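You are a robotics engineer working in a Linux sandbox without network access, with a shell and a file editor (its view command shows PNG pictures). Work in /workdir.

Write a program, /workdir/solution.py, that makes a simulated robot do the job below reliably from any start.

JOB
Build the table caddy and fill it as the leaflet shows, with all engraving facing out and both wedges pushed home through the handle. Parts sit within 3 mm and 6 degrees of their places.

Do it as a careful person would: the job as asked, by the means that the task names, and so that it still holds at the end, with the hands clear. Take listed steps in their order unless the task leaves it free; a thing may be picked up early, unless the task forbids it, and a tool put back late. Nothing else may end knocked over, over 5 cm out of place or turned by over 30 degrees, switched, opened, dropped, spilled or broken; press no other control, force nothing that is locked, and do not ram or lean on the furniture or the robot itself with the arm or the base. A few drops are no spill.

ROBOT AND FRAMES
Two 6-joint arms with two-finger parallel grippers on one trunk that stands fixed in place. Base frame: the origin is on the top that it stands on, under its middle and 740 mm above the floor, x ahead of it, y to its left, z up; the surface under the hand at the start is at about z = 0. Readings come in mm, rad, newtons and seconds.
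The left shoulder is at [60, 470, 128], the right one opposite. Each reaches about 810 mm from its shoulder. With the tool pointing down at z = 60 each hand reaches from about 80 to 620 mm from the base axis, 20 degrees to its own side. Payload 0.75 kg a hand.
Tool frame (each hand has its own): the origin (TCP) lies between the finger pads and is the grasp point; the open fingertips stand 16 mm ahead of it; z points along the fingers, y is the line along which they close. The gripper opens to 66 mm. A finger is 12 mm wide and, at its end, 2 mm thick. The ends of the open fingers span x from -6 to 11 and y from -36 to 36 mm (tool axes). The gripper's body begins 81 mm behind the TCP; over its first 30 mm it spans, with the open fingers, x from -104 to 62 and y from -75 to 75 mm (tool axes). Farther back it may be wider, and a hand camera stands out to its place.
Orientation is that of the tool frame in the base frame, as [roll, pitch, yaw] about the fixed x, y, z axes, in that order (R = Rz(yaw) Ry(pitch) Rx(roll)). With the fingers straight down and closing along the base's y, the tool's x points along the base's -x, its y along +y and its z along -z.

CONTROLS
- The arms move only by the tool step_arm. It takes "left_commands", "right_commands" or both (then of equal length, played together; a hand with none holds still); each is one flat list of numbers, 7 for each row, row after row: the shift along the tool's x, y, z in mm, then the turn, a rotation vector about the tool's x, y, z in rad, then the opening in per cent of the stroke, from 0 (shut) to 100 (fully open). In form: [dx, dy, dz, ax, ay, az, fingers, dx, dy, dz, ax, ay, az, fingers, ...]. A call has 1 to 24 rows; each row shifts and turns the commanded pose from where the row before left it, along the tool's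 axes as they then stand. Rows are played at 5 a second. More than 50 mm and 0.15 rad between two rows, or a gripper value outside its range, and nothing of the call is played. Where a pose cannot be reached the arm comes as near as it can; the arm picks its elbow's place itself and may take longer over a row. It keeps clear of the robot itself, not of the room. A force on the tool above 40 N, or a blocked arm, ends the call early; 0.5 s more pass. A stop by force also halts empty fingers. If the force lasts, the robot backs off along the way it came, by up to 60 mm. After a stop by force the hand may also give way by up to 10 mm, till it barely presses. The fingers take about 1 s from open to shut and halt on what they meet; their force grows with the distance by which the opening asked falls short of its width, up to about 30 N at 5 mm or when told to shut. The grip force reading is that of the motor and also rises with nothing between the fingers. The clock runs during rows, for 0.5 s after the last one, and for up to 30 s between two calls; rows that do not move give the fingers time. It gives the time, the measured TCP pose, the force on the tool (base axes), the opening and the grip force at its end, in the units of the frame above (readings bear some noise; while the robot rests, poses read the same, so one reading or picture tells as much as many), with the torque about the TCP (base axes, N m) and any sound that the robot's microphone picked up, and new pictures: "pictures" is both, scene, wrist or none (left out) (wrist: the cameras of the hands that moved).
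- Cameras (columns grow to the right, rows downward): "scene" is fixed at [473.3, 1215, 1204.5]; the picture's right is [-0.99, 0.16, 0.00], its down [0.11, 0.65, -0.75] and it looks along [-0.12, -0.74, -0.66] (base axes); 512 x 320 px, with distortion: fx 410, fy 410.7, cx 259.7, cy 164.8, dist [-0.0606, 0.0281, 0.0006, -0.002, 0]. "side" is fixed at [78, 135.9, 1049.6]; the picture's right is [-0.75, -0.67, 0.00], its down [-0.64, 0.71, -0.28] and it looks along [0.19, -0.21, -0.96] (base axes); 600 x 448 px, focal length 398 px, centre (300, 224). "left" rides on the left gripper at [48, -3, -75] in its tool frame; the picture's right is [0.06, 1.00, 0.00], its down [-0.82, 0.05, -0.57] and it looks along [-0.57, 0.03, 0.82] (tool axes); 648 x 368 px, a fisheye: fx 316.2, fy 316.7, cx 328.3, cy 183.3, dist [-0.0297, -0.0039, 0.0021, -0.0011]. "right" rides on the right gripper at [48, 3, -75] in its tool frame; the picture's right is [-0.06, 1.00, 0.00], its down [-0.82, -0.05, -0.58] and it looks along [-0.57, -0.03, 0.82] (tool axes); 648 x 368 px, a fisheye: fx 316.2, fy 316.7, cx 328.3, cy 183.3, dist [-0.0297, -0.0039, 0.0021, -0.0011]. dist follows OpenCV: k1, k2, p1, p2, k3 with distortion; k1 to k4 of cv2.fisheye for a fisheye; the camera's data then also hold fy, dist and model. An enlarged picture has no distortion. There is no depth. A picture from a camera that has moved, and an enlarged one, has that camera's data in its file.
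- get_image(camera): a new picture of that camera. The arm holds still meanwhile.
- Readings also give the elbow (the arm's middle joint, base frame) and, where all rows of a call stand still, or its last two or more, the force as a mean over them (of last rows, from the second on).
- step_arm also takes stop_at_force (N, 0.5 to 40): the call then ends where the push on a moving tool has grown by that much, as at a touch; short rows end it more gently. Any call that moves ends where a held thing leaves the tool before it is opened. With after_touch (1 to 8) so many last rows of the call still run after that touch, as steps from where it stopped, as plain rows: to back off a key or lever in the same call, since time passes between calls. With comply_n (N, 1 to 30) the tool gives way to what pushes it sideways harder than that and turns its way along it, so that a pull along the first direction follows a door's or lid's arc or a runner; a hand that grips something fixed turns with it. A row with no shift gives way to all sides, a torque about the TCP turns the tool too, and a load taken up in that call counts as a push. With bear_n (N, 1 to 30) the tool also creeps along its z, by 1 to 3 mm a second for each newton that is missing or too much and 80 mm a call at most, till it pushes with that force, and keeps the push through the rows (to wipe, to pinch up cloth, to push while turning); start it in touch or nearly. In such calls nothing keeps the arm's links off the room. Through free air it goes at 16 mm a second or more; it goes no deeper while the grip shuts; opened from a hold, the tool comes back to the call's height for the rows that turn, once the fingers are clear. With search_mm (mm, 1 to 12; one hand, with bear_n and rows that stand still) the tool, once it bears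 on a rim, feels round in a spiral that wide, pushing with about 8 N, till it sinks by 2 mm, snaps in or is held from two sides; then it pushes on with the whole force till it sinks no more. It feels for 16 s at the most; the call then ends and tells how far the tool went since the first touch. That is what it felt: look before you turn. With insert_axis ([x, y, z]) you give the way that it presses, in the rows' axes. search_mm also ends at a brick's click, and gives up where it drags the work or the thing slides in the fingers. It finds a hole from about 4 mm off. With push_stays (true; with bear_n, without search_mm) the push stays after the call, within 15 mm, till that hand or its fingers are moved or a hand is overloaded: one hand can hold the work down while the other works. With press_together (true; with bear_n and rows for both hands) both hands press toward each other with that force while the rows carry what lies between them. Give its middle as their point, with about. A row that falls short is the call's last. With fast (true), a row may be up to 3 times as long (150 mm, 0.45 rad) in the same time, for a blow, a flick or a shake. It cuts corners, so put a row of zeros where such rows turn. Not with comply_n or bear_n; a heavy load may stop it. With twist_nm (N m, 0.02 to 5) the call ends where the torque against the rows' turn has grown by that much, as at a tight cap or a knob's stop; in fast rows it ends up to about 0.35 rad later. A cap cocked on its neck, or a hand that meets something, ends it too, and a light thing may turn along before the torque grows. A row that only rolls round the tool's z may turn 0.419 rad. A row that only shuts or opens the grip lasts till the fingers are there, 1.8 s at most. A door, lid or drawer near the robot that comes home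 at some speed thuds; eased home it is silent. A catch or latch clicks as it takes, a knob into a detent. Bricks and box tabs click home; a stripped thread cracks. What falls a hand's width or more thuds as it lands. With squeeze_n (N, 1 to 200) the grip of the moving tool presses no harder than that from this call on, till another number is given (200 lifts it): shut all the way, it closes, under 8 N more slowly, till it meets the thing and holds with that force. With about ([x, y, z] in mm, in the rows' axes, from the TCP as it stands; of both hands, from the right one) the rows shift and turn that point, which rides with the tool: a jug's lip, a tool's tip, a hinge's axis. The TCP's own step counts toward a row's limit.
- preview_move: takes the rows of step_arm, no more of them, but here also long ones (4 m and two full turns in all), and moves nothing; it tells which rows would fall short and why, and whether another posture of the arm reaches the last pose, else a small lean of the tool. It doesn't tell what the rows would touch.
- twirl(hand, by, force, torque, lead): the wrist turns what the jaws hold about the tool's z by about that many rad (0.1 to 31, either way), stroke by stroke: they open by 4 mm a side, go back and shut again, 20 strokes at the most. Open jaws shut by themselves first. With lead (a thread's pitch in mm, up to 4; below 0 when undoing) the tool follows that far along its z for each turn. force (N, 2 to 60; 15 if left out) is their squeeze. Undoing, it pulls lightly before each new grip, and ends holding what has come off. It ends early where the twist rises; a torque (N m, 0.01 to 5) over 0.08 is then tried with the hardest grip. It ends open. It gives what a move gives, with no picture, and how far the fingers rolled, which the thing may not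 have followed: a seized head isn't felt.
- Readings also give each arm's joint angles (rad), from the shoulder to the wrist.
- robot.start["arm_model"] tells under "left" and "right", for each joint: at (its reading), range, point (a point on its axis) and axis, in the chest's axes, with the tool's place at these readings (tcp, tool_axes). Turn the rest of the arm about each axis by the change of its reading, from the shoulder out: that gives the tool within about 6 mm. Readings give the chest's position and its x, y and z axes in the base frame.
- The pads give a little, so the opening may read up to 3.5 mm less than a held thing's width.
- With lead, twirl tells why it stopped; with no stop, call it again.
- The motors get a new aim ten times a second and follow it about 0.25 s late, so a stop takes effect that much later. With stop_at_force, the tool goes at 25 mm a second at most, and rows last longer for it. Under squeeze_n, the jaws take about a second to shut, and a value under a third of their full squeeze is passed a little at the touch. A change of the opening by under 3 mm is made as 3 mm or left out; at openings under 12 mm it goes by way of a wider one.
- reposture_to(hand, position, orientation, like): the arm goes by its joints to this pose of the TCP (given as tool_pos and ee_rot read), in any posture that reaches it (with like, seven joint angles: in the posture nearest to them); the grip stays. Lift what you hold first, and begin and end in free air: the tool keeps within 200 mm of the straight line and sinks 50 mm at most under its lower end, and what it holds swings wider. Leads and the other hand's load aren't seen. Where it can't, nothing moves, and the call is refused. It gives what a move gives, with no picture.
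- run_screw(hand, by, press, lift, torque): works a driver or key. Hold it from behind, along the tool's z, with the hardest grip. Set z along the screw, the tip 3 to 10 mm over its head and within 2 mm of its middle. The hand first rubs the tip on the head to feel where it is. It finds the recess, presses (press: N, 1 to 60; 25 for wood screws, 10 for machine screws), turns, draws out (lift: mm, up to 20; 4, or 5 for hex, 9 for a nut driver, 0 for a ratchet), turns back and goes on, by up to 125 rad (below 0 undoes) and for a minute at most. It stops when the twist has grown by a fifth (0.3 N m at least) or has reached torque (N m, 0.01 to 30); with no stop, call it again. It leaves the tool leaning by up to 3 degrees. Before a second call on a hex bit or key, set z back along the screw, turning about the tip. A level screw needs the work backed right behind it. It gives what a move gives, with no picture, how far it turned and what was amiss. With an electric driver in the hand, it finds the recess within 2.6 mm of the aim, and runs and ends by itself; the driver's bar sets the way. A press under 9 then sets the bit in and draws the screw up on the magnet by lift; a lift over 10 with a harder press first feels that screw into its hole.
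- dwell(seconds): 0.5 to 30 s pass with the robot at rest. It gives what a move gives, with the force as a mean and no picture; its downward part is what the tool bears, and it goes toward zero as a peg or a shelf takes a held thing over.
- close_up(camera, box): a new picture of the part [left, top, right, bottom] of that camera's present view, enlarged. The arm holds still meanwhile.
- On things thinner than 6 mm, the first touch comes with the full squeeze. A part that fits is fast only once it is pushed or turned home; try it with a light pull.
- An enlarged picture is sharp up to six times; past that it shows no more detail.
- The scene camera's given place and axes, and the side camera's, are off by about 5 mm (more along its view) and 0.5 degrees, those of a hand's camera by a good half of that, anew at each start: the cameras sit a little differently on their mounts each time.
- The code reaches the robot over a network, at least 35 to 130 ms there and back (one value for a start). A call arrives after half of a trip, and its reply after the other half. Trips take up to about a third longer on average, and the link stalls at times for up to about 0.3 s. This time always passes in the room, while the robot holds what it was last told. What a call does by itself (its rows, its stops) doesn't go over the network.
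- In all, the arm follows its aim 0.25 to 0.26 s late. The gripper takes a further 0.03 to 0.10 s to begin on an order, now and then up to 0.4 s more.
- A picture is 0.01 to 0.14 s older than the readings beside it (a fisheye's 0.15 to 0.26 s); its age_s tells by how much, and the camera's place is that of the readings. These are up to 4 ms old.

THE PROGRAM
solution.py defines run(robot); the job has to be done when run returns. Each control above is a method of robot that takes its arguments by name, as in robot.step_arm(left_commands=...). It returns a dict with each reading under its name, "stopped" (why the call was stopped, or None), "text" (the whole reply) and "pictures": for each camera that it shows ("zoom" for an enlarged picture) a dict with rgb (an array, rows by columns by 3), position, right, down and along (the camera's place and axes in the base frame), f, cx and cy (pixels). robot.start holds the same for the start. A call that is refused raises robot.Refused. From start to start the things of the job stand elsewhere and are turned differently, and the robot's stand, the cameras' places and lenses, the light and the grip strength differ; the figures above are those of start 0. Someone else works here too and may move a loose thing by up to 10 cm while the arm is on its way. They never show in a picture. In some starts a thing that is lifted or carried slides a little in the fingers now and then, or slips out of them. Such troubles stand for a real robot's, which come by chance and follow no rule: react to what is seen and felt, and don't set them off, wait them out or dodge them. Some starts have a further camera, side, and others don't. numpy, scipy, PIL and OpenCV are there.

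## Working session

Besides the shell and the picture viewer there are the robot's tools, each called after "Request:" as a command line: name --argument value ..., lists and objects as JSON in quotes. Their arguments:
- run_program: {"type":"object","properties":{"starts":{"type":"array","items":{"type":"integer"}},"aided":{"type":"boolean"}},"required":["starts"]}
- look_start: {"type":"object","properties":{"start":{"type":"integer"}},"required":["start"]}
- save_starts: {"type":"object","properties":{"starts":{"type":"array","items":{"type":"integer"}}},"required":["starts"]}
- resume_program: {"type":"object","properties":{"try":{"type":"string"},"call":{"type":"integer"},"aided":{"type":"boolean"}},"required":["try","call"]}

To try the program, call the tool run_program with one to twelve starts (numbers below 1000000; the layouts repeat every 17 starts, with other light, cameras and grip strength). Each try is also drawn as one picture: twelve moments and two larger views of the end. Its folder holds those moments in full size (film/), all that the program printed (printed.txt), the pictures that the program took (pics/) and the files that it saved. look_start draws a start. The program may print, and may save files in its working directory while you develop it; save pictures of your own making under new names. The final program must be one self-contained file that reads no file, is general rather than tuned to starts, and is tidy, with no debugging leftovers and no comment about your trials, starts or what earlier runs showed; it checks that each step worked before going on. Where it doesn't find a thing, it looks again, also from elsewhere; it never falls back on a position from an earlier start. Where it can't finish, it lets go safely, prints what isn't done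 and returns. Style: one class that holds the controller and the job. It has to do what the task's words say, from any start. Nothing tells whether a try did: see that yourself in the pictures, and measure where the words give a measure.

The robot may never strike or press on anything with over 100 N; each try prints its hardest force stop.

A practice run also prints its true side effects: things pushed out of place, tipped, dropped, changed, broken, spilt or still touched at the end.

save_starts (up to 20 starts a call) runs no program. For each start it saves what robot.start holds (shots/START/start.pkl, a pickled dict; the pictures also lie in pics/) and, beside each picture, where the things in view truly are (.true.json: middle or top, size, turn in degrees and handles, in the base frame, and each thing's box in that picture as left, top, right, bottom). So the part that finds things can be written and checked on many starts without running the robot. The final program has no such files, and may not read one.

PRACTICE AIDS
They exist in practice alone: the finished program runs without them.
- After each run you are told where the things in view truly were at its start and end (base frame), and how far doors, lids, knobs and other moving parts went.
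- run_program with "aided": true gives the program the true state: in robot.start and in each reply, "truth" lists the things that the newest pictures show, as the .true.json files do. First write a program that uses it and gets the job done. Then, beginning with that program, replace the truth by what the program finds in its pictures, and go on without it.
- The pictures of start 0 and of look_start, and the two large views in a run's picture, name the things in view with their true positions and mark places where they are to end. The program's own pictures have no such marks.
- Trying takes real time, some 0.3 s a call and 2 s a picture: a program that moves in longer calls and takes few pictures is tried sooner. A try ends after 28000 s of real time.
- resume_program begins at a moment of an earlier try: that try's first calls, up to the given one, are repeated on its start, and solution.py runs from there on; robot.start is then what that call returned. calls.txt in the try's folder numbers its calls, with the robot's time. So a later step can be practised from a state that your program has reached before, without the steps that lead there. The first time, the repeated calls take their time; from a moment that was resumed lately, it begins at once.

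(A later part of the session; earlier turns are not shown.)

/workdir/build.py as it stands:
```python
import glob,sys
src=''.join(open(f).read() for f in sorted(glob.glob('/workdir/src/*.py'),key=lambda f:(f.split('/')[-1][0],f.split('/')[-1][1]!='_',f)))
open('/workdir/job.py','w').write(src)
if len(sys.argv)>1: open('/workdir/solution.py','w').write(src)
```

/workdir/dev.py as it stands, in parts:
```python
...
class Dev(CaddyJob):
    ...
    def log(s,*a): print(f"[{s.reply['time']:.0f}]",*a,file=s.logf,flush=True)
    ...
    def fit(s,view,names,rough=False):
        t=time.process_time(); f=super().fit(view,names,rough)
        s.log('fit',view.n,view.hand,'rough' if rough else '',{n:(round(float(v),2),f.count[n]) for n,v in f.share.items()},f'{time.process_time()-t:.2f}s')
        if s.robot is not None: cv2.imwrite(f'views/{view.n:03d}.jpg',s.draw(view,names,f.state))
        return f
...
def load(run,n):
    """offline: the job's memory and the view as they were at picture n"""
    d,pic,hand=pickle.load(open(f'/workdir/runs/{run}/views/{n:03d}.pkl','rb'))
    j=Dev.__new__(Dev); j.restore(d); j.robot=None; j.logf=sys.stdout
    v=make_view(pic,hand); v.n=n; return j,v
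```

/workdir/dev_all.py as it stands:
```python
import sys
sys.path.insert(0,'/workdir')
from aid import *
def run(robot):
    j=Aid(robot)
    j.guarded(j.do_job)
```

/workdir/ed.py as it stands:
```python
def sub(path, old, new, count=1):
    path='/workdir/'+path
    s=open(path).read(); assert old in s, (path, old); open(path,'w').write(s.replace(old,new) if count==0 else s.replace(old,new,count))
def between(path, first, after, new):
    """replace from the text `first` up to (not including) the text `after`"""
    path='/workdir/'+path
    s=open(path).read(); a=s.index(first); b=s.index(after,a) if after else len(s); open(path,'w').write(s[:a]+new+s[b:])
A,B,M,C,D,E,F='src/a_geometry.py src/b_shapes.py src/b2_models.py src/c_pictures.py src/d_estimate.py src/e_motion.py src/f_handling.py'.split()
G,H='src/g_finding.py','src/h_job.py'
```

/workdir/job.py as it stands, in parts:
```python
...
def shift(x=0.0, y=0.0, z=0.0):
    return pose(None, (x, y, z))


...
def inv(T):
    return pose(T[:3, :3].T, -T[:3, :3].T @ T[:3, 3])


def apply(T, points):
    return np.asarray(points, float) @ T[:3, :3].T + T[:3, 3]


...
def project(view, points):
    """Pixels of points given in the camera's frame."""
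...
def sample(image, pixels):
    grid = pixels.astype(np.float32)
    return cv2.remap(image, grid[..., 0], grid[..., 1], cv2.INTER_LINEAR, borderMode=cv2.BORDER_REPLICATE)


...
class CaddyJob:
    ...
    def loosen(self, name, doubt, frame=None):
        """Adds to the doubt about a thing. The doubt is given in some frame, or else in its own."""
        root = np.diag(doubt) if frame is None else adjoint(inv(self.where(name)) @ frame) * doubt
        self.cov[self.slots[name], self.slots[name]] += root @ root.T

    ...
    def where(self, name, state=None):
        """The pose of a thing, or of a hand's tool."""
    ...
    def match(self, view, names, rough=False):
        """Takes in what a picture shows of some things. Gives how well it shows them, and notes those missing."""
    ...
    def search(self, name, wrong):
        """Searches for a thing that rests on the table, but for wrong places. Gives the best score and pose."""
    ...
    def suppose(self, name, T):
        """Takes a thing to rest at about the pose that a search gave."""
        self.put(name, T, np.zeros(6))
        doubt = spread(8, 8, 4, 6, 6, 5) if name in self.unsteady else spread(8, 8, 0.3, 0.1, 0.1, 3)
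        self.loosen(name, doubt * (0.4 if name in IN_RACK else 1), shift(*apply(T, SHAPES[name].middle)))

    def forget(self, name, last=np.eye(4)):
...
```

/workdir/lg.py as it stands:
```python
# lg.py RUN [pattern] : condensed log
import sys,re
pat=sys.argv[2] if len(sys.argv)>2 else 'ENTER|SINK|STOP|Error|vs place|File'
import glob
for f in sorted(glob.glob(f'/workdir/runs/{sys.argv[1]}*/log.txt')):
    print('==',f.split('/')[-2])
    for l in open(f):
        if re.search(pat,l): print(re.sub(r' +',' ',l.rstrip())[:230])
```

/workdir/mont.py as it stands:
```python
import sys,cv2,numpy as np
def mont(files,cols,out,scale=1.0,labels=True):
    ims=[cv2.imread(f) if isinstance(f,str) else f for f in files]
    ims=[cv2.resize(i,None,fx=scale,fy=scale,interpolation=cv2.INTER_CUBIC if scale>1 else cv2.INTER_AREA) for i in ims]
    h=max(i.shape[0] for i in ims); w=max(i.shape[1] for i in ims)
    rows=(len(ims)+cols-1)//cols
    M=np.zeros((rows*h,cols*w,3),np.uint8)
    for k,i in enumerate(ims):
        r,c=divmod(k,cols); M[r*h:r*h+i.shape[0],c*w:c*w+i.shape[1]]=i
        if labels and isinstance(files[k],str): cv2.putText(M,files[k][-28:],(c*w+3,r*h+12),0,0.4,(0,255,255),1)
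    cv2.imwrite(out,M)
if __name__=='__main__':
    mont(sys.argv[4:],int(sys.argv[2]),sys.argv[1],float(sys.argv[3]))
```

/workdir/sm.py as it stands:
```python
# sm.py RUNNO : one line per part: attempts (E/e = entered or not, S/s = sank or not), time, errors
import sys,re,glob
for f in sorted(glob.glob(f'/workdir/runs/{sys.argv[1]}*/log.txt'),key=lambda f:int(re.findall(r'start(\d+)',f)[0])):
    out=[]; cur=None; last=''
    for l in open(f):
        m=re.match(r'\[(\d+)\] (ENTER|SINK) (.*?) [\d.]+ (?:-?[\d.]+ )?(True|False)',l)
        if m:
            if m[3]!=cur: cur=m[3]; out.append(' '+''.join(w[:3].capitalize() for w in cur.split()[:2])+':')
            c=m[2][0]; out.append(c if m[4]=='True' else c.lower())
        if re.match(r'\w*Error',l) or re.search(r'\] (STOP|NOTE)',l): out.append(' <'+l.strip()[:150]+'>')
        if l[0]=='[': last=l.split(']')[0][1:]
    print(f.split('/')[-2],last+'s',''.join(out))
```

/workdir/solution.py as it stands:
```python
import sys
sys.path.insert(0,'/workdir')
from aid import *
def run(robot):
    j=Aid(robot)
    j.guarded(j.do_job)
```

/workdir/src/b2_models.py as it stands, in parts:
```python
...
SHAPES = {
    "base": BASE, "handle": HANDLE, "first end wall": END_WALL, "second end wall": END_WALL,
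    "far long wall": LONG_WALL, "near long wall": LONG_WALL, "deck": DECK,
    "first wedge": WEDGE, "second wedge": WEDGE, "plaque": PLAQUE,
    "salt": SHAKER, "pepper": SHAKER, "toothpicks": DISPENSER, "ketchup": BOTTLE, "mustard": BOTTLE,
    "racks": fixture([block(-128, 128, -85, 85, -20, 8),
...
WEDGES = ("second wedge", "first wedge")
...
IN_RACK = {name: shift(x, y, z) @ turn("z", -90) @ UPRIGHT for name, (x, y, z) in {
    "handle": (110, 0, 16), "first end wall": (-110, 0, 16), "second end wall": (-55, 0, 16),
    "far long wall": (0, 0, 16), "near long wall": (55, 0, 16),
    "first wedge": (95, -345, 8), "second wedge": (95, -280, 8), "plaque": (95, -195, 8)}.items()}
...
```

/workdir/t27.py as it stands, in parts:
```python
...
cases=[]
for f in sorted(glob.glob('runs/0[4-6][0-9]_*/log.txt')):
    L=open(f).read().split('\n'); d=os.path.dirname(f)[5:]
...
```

View /workdir/v/a.png

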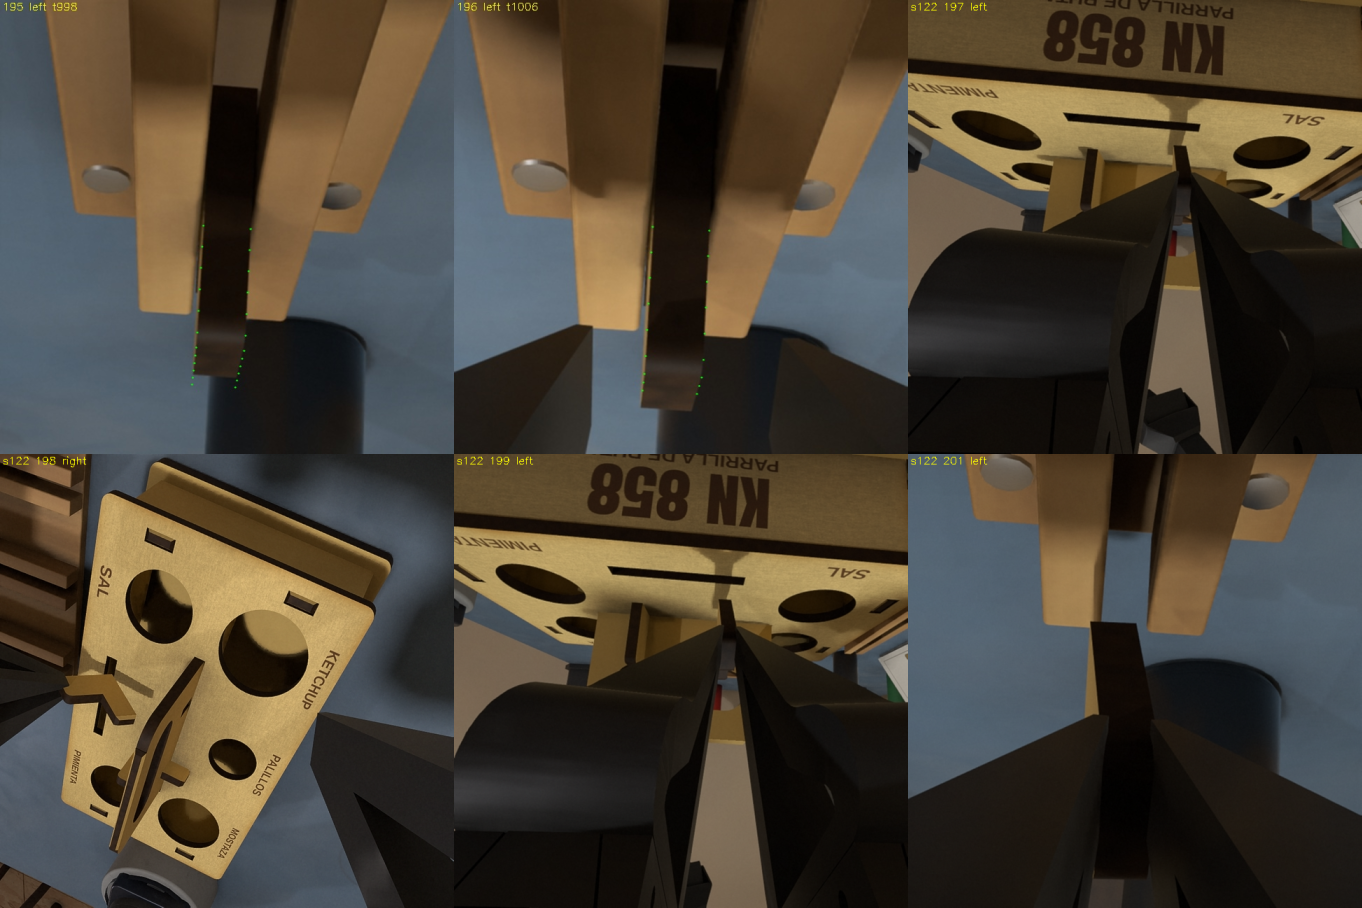

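```bash
cd /workdir && cat > e2.py <<'E'
from ed import *
sub(G,'''        self.loosen(name, doubt * (0.4 if name in IN_RACK else 1), shift(*apply(T, SHAPES[name].middle)))
''','''        share = np.repeat([0.4, 1.4 if name in WEDGES else 0.4], 3) if name in IN_RACK else 1
        self.loosen(name, share * doubt, shift(*apply(T, SHAPES[name].middle)))
''')
E
python3 e2.py && python3 build.py && cp dev_all.py solution.py
```

```text
(no output)
```

Request:
run_program --starts '[126,127,128,129,130,131]' --aided true

```text
start 126: the program ran to its end; ended at 2007 s after 1112 calls; force stops 0; side effects: none; picture: runs/064_start126/film.png
truly, at the start (base frame, mm): caddy base middle [195.0, 27.0, 5.0], turned -22.0 degrees; caddy end wall middle [240.0, 295.0, 40.0], turned -90.0 degrees; engraved caddy wall middle [350.0, 295.0, 37.0], turned -90.0 degrees; caddy end wall middle [295.0, 295.0, 40.0], turned -90.0 degrees; engraved caddy wall middle [405.0, 295.0, 37.0], turned -90.0 degrees; caddy handle middle [460.0, 295.0, 75.0], turned -90.0 degrees; ketchup bottle middle [631.0, -218.0, 73.0], turned 4.0 degrees; mustard bottle middle [393.0, -60.0, 73.0], turned 88.0 degrees; salt shaker middle [488.0, -155.0, 44.0], turned -13.0 degrees; pepper shaker middle [195.0, -204.0, 44.0], turned -85.0 degrees; toothpick dispenser middle [413.0, -338.0, 44.0], turned -73.0 degrees; caddy deck middle [315.0, -240.0, 23.0], turned -90.0 degrees; caddy wedge middle [445.0, 13.0, 24.0], turned -90.0 degrees; caddy wedge middle [445.0, -52.0, 24.0], turned -90.0 degrees; menu plaque middle [445.0, 100.0, 64.0], turned -90.0 degrees; caddy leaflet middle [604.0, 106.0, 133.0], turned -92.0 degrees
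truly, at the end (base frame, mm): caddy base middle [218.0, 20.0, 5.0], turned 0.0 degrees; caddy end wall middle [314.0, 20.0, 34.0], turned -90.0 degrees; engraved caddy wall middle [218.0, -36.0, 31.0], turned 0.0 degrees; caddy end wall middle [122.0, 20.0, 34.0], turned -90.0 degrees; engraved caddy wall middle [218.0, 76.0, 31.0], turned 180.0 degrees; caddy handle middle [218.0, 20.0, 69.0], turned 0.0 degrees; ketchup bottle middle [285.0, -9.0, 84.0], turned 111.0 degrees; mustard bottle middle [153.0, -7.0, 84.0], turned 88.0 degrees; salt shaker middle [286.0, 49.0, 55.0], turned -31.0 degrees; pepper shaker middle [153.0, 50.0, 55.0], turned 0.0 degrees; toothpick dispenser middle [219.0, -16.0, 54.0], turned 2.0 degrees; caddy deck middle [218.0, 21.0, 63.0], turned -180.0 degrees; caddy wedge middle [194.0, 22.0, 82.0], turned -90.0 degrees; caddy wedge middle [242.0, 22.0, 82.0], turned -90.0 degrees; menu plaque middle [218.0, 68.0, 67.0], turned -180.0 degrees; caddy leaflet middle [604.0, 106.0, 133.0], turned -92.0 degrees

start 127: the program ran to its end; ended at 1994 s after 1107 calls; force stops 0; side effects: none; picture: runs/064_start127/film.png
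truly, at the start (base frame, mm): caddy base middle [214.0, -71.0, 5.0], turned -32.0 degrees; caddy end wall middle [240.0, 245.0, 40.0], turned -90.0 degrees; engraved caddy wall middle [350.0, 245.0, 37.0], turned -90.0 degrees; caddy end wall middle [295.0, 245.0, 40.0], turned -90.0 degrees; engraved caddy wall middle [405.0, 245.0, 37.0], turned -90.0 degrees; caddy handle middle [460.0, 245.0, 75.0], turned -90.0 degrees; ketchup bottle middle [427.0, -198.0, 73.0], turned -115.0 degrees; mustard bottle middle [561.0, -242.0, 73.0], turned 0.0 degrees; salt shaker middle [497.0, -388.0, 44.0], turned -108.0 degrees; pepper shaker middle [338.0, -531.0, 44.0], turned -107.0 degrees; toothpick dispenser middle [388.0, -316.0, 44.0], turned -14.0 degrees; caddy deck middle [236.0, -239.0, 19.0], turned -105.0 degrees; caddy wedge middle [445.0, -37.0, 24.0], turned -90.0 degrees; caddy wedge middle [445.0, -102.0, 24.0], turned -90.0 degrees; menu plaque middle [445.0, 50.0, 64.0], turned -90.0 degrees; caddy leaflet middle [599.0, 59.0, 133.0], turned -88.0 degrees
truly, at the end (base frame, mm): caddy base middle [232.0, 19.0, 5.0], turned 1.0 degrees; caddy end wall middle [328.0, 19.0, 34.0], turned -89.0 degrees; engraved caddy wall middle [233.0, -37.0, 31.0], turned 1.0 degrees; caddy end wall middle [136.0, 18.0, 34.0], turned -90.0 degrees; engraved caddy wall middle [232.0, 75.0, 31.0], turned -180.0 degrees; caddy handle middle [232.0, 19.0, 69.0], turned 1.0 degrees; ketchup bottle middle [298.0, -10.0, 84.0], turned -32.0 degrees; mustard bottle middle [166.0, -11.0, 84.0], turned 34.0 degrees; salt shaker middle [299.0, 46.0, 55.0], turned 99.0 degrees; pepper shaker middle [165.0, 47.0, 55.0], turned 26.0 degrees; toothpick dispenser middle [232.0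, -20.0, 54.0], turned 37.0 degrees; caddy deck middle [232.0, 18.0, 63.0], turned -179.0 degrees; caddy wedge middle [208.0, 19.0, 82.0], turned -89.0 degrees; caddy wedge middle [256.0, 20.0, 82.0], turned -89.0 degrees; menu plaque middle [231.0, 65.0, 67.0], turned -179.0 degrees

start 128: the program ran to its end; ended at 2084 s after 1171 calls; force stops 0; side effects: none; picture: runs/064_start128/film.png
truly, at the start (base frame, mm): caddy base middle [219.0, 0.0, 5.0], turned 127.0 degrees; caddy end wall middle [190.0, 245.0, 40.0], turned -90.0 degrees; engraved caddy wall middle [300.0, 245.0, 37.0], turned -90.0 degrees; caddy end wall middle [245.0, 245.0, 40.0], turned -90.0 degrees; engraved caddy wall middle [355.0, 245.0, 37.0], turned -90.0 degrees; caddy handle middle [410.0, 245.0, 75.0], turned -90.0 degrees; ketchup bottle middle [449.0, -312.0, 73.0], turned -120.0 degrees; mustard bottle middle [383.0, -190.0, 73.0], turned 77.0 degrees; salt shaker middle [274.0, -550.0, 44.0], turned 51.0 degrees; pepper shaker middle [289.0, -484.0, 44.0], turned -64.0 degrees; toothpick dispenser middle [365.0, -439.0, 44.0], turned -130.0 degrees; caddy deck middle [265.0, -290.0, 23.0], turned -90.0 degrees; caddy wedge middle [395.0, -37.0, 24.0], turned -90.0 degrees; caddy wedge middle [395.0, -102.0, 24.0], turned -90.0 degrees; menu plaque middle [395.0, 50.0, 64.0], turned -90.0 degrees; caddy leaflet middle [544.0, -15.0, 133.0], turned -93.0 degrees
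truly, at the end (base frame, mm): caddy base middle [225.0, 7.0, 5.0], turned 178.0 degrees; caddy end wall middle [321.0, 3.0, 34.0], turned -92.0 degrees; engraved caddy wall middle [224.0, -49.0, 31.0], turned -2.0 degrees; caddy end wall middle [129.0, 9.0, 34.0], turned -92.0 degrees; engraved caddy wall middle [227.0, 63.0, 31.0], turned 178.0 degrees; caddy handle middle [225.0, 6.0, 69.0], turned -2.0 degrees; ketchup bottle middle [289.0, -25.0, 84.0], turned -18.0 degrees; mustard bottle middle [157.0, -21.0, 84.0], turned 103.0 degrees; salt shaker middle [293.0, 31.0, 55.0], turned -139.0 degrees; pepper shaker middle [159.0, 36.0, 55.0], turned 93.0 degrees; toothpick dispenser middle [223.0, -31.0, 54.0], turned -42.0 degrees; caddy deck middle [225.0, 6.0, 63.0], turned 178.0 degrees; caddy wedge middle [201.0, 8.0, 82.0], turned -92.0 degrees; caddy wedge middle [249.0, 6.0, 82.0], turned -92.0 degrees; menu plaque middle [226.0, 53.0, 67.0], turned 178.0 degrees

start 129: the program ran to its end; ended at 2050 s after 1123 calls; force stops 0; side effects: none; picture: runs/064_start129/film.png
truly, at the start (base frame, mm): caddy base middle [199.0, -98.0, 5.0], turned -86.0 degrees; caddy end wall middle [190.0, 195.0, 40.0], turned -90.0 degrees; engraved caddy wall middle [300.0, 195.0, 37.0], turned -90.0 degrees; caddy end wall middle [245.0, 195.0, 40.0], turned -90.0 degrees; engraved caddy wall middle [355.0, 195.0, 37.0], turned -90.0 degrees; caddy handle middle [410.0, 195.0, 75.0], turned -90.0 degrees; ketchup bottle middle [382.0, -510.0, 73.0], turned 110.0 degrees; mustard bottle middle [389.0, -228.0, 73.0], turned -94.0 degrees; salt shaker middle [411.0, -394.0, 44.0], turned 88.0 degrees; pepper shaker middle [182.0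, -549.0, 44.0], turned -39.0 degrees; toothpick dispenser middle [381.0, -449.0, 44.0], turned 88.0 degrees; caddy deck middle [265.0, -340.0, 23.0], turned -90.0 degrees; caddy wedge middle [395.0, -87.0, 24.0], turned -90.0 degrees; caddy wedge middle [395.0, -152.0, 24.0], turned -90.0 degrees; menu plaque middle [395.0, 0.0, 64.0], turned -90.0 degrees; caddy leaflet middle [564.0, -30.0, 133.0], turned -91.0 degrees
truly, at the end (base frame, mm): caddy base middle [223.0, 6.0, 5.0], turned -4.0 degrees; caddy end wall middle [319.0, -1.0, 34.0], turned -94.0 degrees; engraved caddy wall middle [219.0, -50.0, 31.0], turned -4.0 degrees; caddy end wall middle [127.0, 12.0, 34.0], turned -94.0 degrees; engraved caddy wall middle [227.0, 62.0, 31.0], turned 176.0 degrees; caddy handle middle [223.0, 6.0, 69.0], turned -4.0 degrees; ketchup bottle middle [288.0, -28.0, 84.0], turned -137.0 degrees; mustard bottle middle [157.0, -19.0, 84.0], turned -77.0 degrees; salt shaker middle [292.0, 29.0, 55.0], turned 104.0 degrees; pepper shaker middle [161.0, 38.0, 55.0], turned 125.0 degrees; toothpick dispenser middle [222.0, -31.0, 54.0], turned -123.0 degrees; caddy deck middle [223.0, 6.0, 63.0], turned 176.0 degrees; caddy wedge middle [199.0, 8.0, 82.0], turned -94.0 degrees; caddy wedge middle [247.0, 5.0, 82.0], turned -94.0 degrees; menu plaque middle [226.0, 53.0, 67.0], turned 176.0 degrees

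start 130: the program ran to its end; ended at 2209 s after 1179 calls; force stops 0; side effects: none; picture: runs/064_start130/film.png
truly, at the start (base frame, mm): caddy base middle [209.0, 40.0, 5.0], turned -124.0 degrees; caddy end wall middle [190.0, 295.0, 40.0], turned -90.0 degrees; engraved caddy wall middle [300.0, 295.0, 37.0], turned -90.0 degrees; caddy end wall middle [245.0, 295.0, 40.0], turned -90.0 degrees; engraved caddy wall middle [355.0, 295.0, 37.0], turned -90.0 degrees; caddy handle middle [410.0, 295.0, 75.0], turned -90.0 degrees; ketchup bottle middle [608.0, -355.0, 73.0], turned 85.0 degrees; mustard bottle middle [375.0, -220.0, 73.0], turned -105.0 degrees; salt shaker middle [338.0, -499.0, 44.0], turned -125.0 degrees; pepper shaker middle [543.0, -396.0, 44.0], turned 22.0 degrees; toothpick dispenser middle [434.0, -397.0, 44.0], turned 73.0 degrees; caddy deck middle [265.0, -240.0, 23.0], turned -90.0 degrees; caddy wedge middle [395.0, 13.0, 24.0], turned -90.0 degrees; caddy wedge middle [395.0, -52.0, 24.0], turned -90.0 degrees; menu plaque middle [395.0, 100.0, 64.0], turned -90.0 degrees; caddy leaflet middle [540.0, 75.0, 133.0], turned -94.0 degrees
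truly, at the end (base frame, mm): caddy base middle [214.0, 19.0, 5.0], turned -179.0 degrees; caddy end wall middle [310.0, 21.0, 34.0], turned -89.0 degrees; engraved caddy wall middle [215.0, -37.0, 31.0], turned 1.0 degrees; caddy end wall middle [118.0, 17.0, 34.0], turned -89.0 degrees; engraved caddy wall middle [213.0, 75.0, 31.0], turned -179.0 degrees; caddy handle middle [214.0, 19.0, 69.0], turned 1.0 degrees; ketchup bottle middle [281.0, -9.0, 84.0], turned -120.0 degrees; mustard bottle middle [149.0, -12.0, 84.0], turned -77.0 degrees; salt shaker middle [279.0, 49.0, 55.0], turned -58.0 degrees; pepper shaker middle [146.0, 45.0, 55.0], turned 159.0 degrees; toothpick dispenser middle [214.0, -17.0, 54.0], turned 141.0 degrees; caddy deck middle [214.0, 19.0, 63.0], turned -179.0 degrees; caddy wedge middle [190.0, 19.0, 82.0], turned -89.0 degrees; caddy wedge middle [238.0, 20.0, 82.0], turned -89.0 degrees; menu plaque middle [213.0, 66.0, 67.0], turned -179.0 degrees; caddy leaflet middle [540.0, 75.0, 133.0], turned -94.0 degrees

start 131: the program ran to its end; ended at 2220 s after 1146 calls; force stops 0; side effects: none; picture: runs/064_start131/film.png
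truly, at the start (base frame, mm): caddy base middle [254.0, 2.0, 5.0], turned -44.0 degrees; caddy end wall middle [240.0, 245.0, 40.0], turned -90.0 degrees; engraved caddy wall middle [350.0, 245.0, 37.0], turned -90.0 degrees; caddy end wall middle [295.0, 245.0, 40.0], turned -90.0 degrees; engraved caddy wall middle [405.0, 245.0, 37.0], turned -90.0 degrees; caddy handle middle [460.0, 245.0, 75.0], turned -90.0 degrees; ketchup bottle middle [508.0, -182.0, 73.0], turned 167.0 degrees; mustard bottle middle [509.0, -412.0, 73.0], turned 89.0 degrees; salt shaker middle [284.0, -519.0, 44.0], turned 131.0 degrees; pepper shaker middle [395.0, -448.0, 44.0], turned -107.0 degrees; toothpick dispenser middle [493.0, -262.0, 44.0], turned 155.0 degrees; caddy deck middle [315.0, -290.0, 23.0], turned -90.0 degrees; caddy wedge middle [445.0, -37.0, 24.0], turned -90.0 degrees; caddy wedge middle [445.0, -102.0, 24.0], turned -90.0 degrees; menu plaque middle [445.0, 50.0, 64.0], turned -90.0 degrees; caddy leaflet middle [608.0, 91.0, 133.0], turned -87.0 degrees
truly, at the end (base frame, mm): caddy base middle [215.0, 9.0, 5.0], turned -2.0 degrees; caddy end wall middle [311.0, 6.0, 34.0], turned -92.0 degrees; engraved caddy wall middle [213.0, -47.0, 31.0], turned -2.0 degrees; caddy end wall middle [119.0, 12.0, 34.0], turned -92.0 degrees; engraved caddy wall middle [217.0, 65.0, 31.0], turned 178.0 degrees; caddy handle middle [215.0, 9.0, 69.0], turned -2.0 degrees; ketchup bottle middle [282.0, -21.0, 84.0], turned -78.0 degrees; mustard bottle middle [149.0, -16.0, 84.0], turned 150.0 degrees; salt shaker middle [282.0, 35.0, 55.0], turned 174.0 degrees; pepper shaker middle [151.0, 40.0, 55.0], turned 32.0 degrees; toothpick dispenser middle [216.0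, -27.0, 54.0], turned -142.0 degrees; caddy deck middle [215.0, 10.0, 63.0], turned 178.0 degrees; caddy wedge middle [191.0, 11.0, 82.0], turned -92.0 degrees; caddy wedge middle [239.0, 10.0, 82.0], turned -92.0 degrees; menu plaque middle [216.0, 57.0, 67.0], turned 178.0 degrees; caddy leaflet middle [608.0, 91.0, 133.0], turned -87.0 degrees
```

```bash
cd /workdir && python3 sm.py 064 | cut -c1-330; cat > t28.py <<'E'
from dev import *
import glob,re
from mont import mont
got={}
for f in sorted(glob.glob('runs/0[4-6][0-9]_*/log.txt'),reverse=True):
    d=os.path.dirname(f)[5:]; s=int(d.split('start')[1])
    if s%17 in got: continue
    L=open(f).read()
    m=re.search(r'ORIENT deck (\d+)[^\n]*\n(?:[^\n]*fit[^\n]*\n)*[^\n]*CONFIRM deck True',L)
    if not m: continue
    n=int(m[1])
    try: j,v=load(d,n); j2,_=load(d,n+1)
    except Exception: continue
    j.log=lambda *a:None
    j.things['deck']=j2.things['deck']; j.suppose('deck',j2.where('deck')); j.match(v,['deck'],True)
    T=inv(j.where(v.hand+' camera'))@j.where('deck')
    g=np.stack(np.meshgrid(np.arange(-108,108,0.6),np.arange(68,-68,-0.6),[2.8]),-1)[:,:,0]
    im=sample(v.rgb,project(v,apply(T,g))).clip(0,255).astype(np.uint8)[...,::-1].copy()
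    cv2.putText(im,f'{s} ({s%17})',(3,14),0,0.5,(0,255,255),1); got[s%17]=im
print(sorted(got)); mont([got[k] for k in sorted(got)],5,'v/a.png',1.0)
E
python3 t28.py
```

```text
064_start126 2007s  <[163] NOTE aside mustard> Mus:ESS Han:eES FirEnd:ES SecEnd:ES NeaLon:ESSeES FarLon:ESSES Dec:ESS Pla:ESsESsESS SecWed:ESS FirWed:ESS Sal:ESS Pep:eESS Too:ESS Ket:ESS Mus:ESS Pla:ESS
064_start127 1994s  Han:eES FirEnd:ES SecEnd:ES NeaLon:ESSES FarLon:ESSeeeES Dec:ESS Pla:ESS SecWed:ESS FirWed:ESS Sal:ESS Pep:ESS Too:ESS Ket:ESS Mus:ESS Pla:ESS
064_start128 2084s  <[168] NOTE the base isn't where it was | RuntimeError slide_base slide_base close_on approach approach look> Han:ES FirEnd:ES SecEnd:ES NeaLon:ESSeeeeES FarLon:ESSES Dec:ESS Pla:eESS SecWed:eESS FirWed:eeESS Sal:eESS Pep:ESS Too:ESS Ket:ESS Mus:ESS Pla:ESS
064_start129 2050s  Han:ES FirEnd:ES SecEnd:ES <[507] STOP stopped in row 15 (left hand): the held thing left the tool; the commanded pose is now the measured one ["left joints allow a turn about th> <[507] NOTE the left arm was stopped: stopped in row 15 (left hand): the held thing left the tool; the commanded pose is now the m
064_start130 2209s  <[171] NOTE the base isn't where it was | RuntimeError slide_base slide_base close_on approach approach look> Han:eeES FirEnd:ES SecEnd:ES NeaLon:ESSeES FarLon:ESSES <[992] NOTE aside mustard> Mus:ESS Dec:ESS Pla:ESS SecWed:ESS FirWed:ESS Sal:ESS Pep:eESS Too:ESS Ket:ESS Mus:ESS Pla:ESS
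064_start131 2220s  Han:ES FirEnd:ES SecEnd:eES NeaLon:ESSES FarLon:ESSES Dec:ESS Pla:ESS SecWed:ESS FirWed:ESS Sal:ESS Pep:eeeESS Too:ESS Ket:ESS Mus:ESS Pla:ESS
[0, 1, 2, 3, 4, 5, 6, 7, 8, 9, 10, 11, 12, 14, 15, 16]
```

View /workdir/v/a.png

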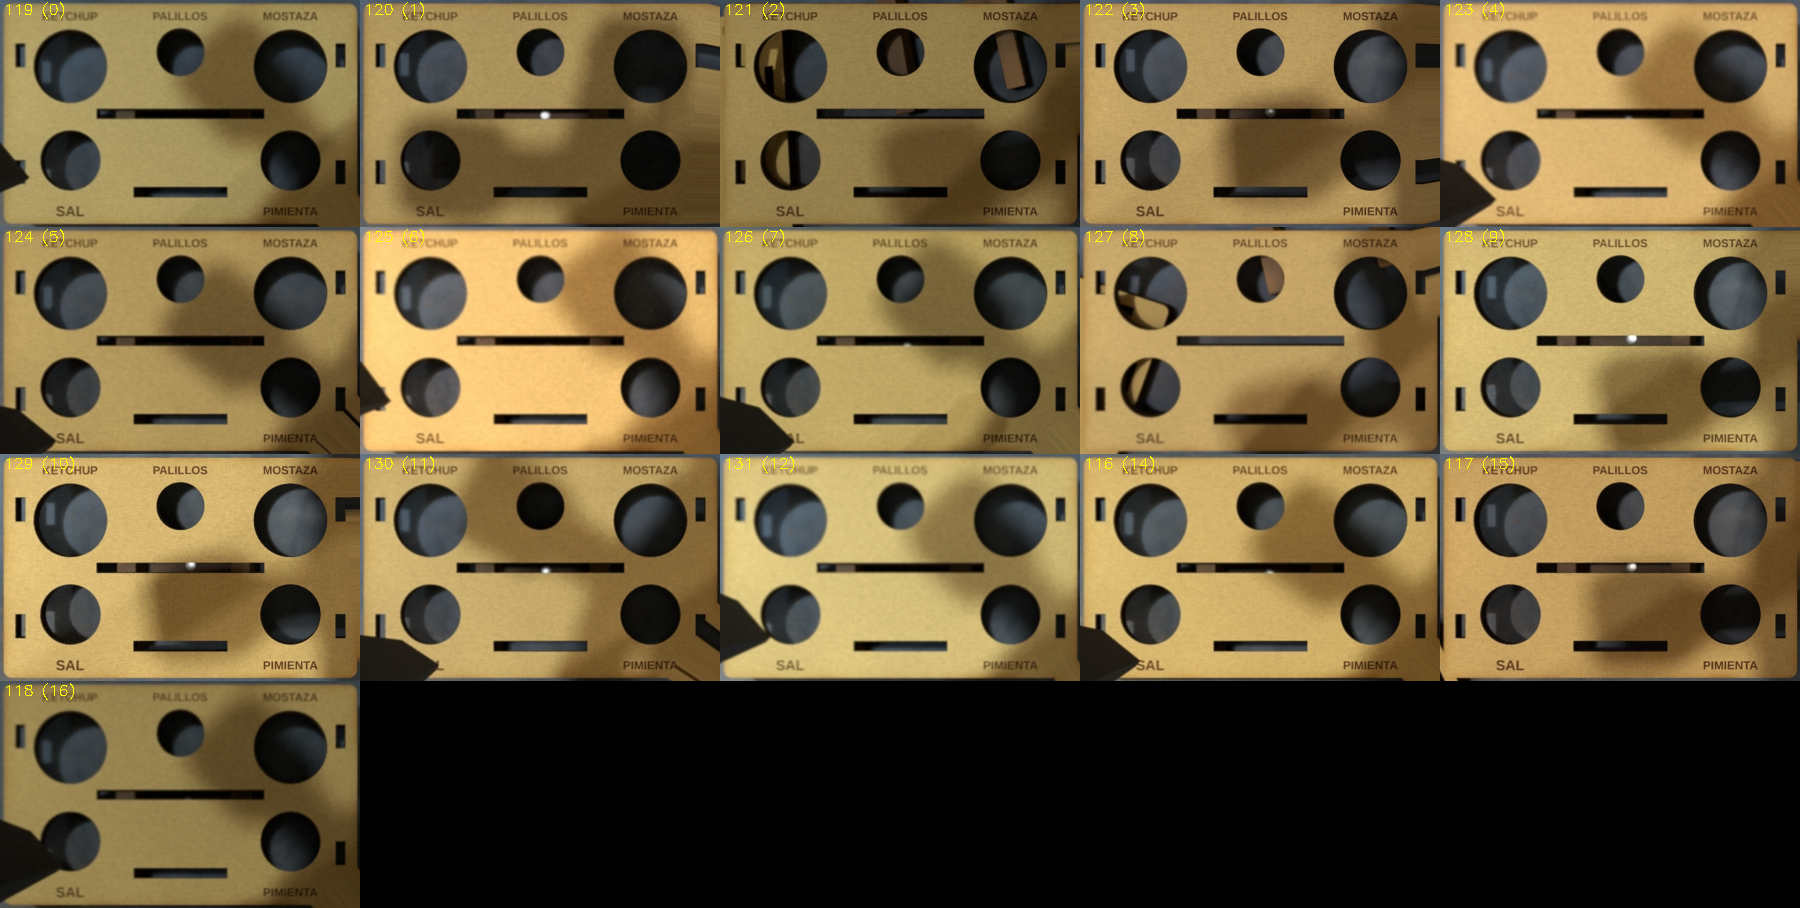

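```bash
cd /workdir && cat dev_drop.py dr.py; python3 lg.py 064_start129 'NOTE|RESC|DRAG|FALLEN' | cut -c1-200; grep -h "NOTE the left arm was stopped\|NOTE the right arm was stopped\|left the fingers" runs/04[1-8]*/log.txt runs/06[1-4]*/log.txt | grep -v "force on" | sed 's/.*| RuntimeError//' | sort | uniq -c | sort -rn | head -20
```

```text
import sys
sys.path.insert(0,'/workdir')
from aid import *
def run(robot):
    j=Dropper(robot); j.stop_after=5
    j.arm_drops(ORDER,int(abs(robot.start['left_tool_pos'][0])*10))
    j.guarded(j.do_job)
# outcome of each practice drop
import sys,glob,re,collections
for f in sorted(glob.glob(f'runs/{sys.argv[1]}*/log.txt')):
    print(f.split('/')[1]); cur=None
    def flush():
        if cur: print('  ',cur['head'],'->',cur.get('end','??'),'|',' '.join(cur['ev']),'|',dict(collections.Counter(cur['tr'])))
    for l in open(f):
        t=re.match(r'\[(\d+)\]',l); t=t and t[1]
        if 'NOTE DROP' in l:
            flush(); m=re.search(r'DROP (.*?) ([\d.]+) ',l); cur=dict(name=m[1],head=f'{t} {m[1]} {m[2]}',ev=[],tr=[])
        elif cur and 'end' not in cur:
            if f'HOME {cur["name"]}' in l: cur['end']=f'ok {t}'
            elif 'NOTE FAILED' in l: cur['end']=f'FAILED {t}'
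            elif 'RESCUED' in l: cur['ev'].append('R')
            elif 'FALLEN' in l: cur['ev'].append('f')
            elif 'SEIZED' in l: cur['ev'].append('s')
            elif 'not home' in l: cur['ev'].append('n')
            elif 'NOTE' in l and '|' in l and 'dropped' not in l: cur['tr'].append(l.split('NOTE ')[1].split(' |')[0].replace(cur['name'],'#')[:40])
    flush()
== 064_start129
[507] NOTE the left arm was stopped: stopped in row 15 (left hand): the held thing left the tool; the commanded pose is now the measured one | RuntimeError step set_in travel play play
[536] FALLEN near long wall 0.78 [252. 154. 24.] n [ 0.04 0. -1. ] x [-0.26 -0.96 -0.02] 4 2.2s
[655] RESCUED near long wall
      2  step set_in travel play play
      1 [933] NOTE the right arm was stopped: None | step set_in lower <genexpr> <genexpr> passes enter enter settle run_in run_in play
      1 [814] NOTE the right arm was stopped: stopped in row 6 (right hand): the held thing left the tool; the commanded pose is now the measured one | step rescue rescue rescue pick pick slide play play
      1 [748] NOTE the right arm was stopped: stopped in row 19 (right hand): the held thing left the tool; the commanded pose is now the measured one | step set_in travel play
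      1 [676] NOTE the left arm was stopped: stopped in row 6 (left hand): the held thing left the tool; the commanded pose is now the measured one | step fetch pick pick slide play
      1 [470] NOTE the left arm was stopped: stopped in row 5 (left hand): the held thing left the tool; the commanded pose is now the measured one | step fetch rescue rescue rescue pick pick slide play play
      1 [366] NOTE the left arm was stopped: stopped in row 4 (left hand): the held thing left the tool; the commanded pose is now the measured one | step set_in travel play
      1 [3154] NOTE the right arm was stopped: stopped in row 5 (right hand): the held thing left the tool; the commanded pose is now the measured one | step fetch pick pick slide play play
      1 [2312] NOTE the right arm was stopped: stopped in row 1 (right hand): the held thing left the tool; the commanded pose is now the measured one | step rescue rescue rescue hand_over travel play play
      1 [2240] NOTE the right arm was stopped: stopped in row 11 (right hand): the held thing left the tool; the commanded pose is now the measured one | step set_in set_in travel play play
      1 [2008] NOTE the right arm was stopped: stopped in row 2 (right hand): the held thing left the tool; the commanded pose is now the measured one | step set_in lower <genexpr> <genexpr> passes <genexpr> sink sink ease play
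      1 [1760] NOTE the left arm was stopped: stopped in row 5 (left hand): the held thing left the tool; the commanded pose is now the measured one | step rescue rescue rescue pick pick slide play play
      1 [1223] NOTE the left arm was stopped: stopped in row 7 (left hand): the held thing left the tool; the commanded pose is now the measured one | step set_in set_in travel play play
      1  step fetch pick pick slide play play
      1  recover slide play play
```

```bash
cd /workdir && cp dev_drop.py solution.py
```

```text
(no output)
```

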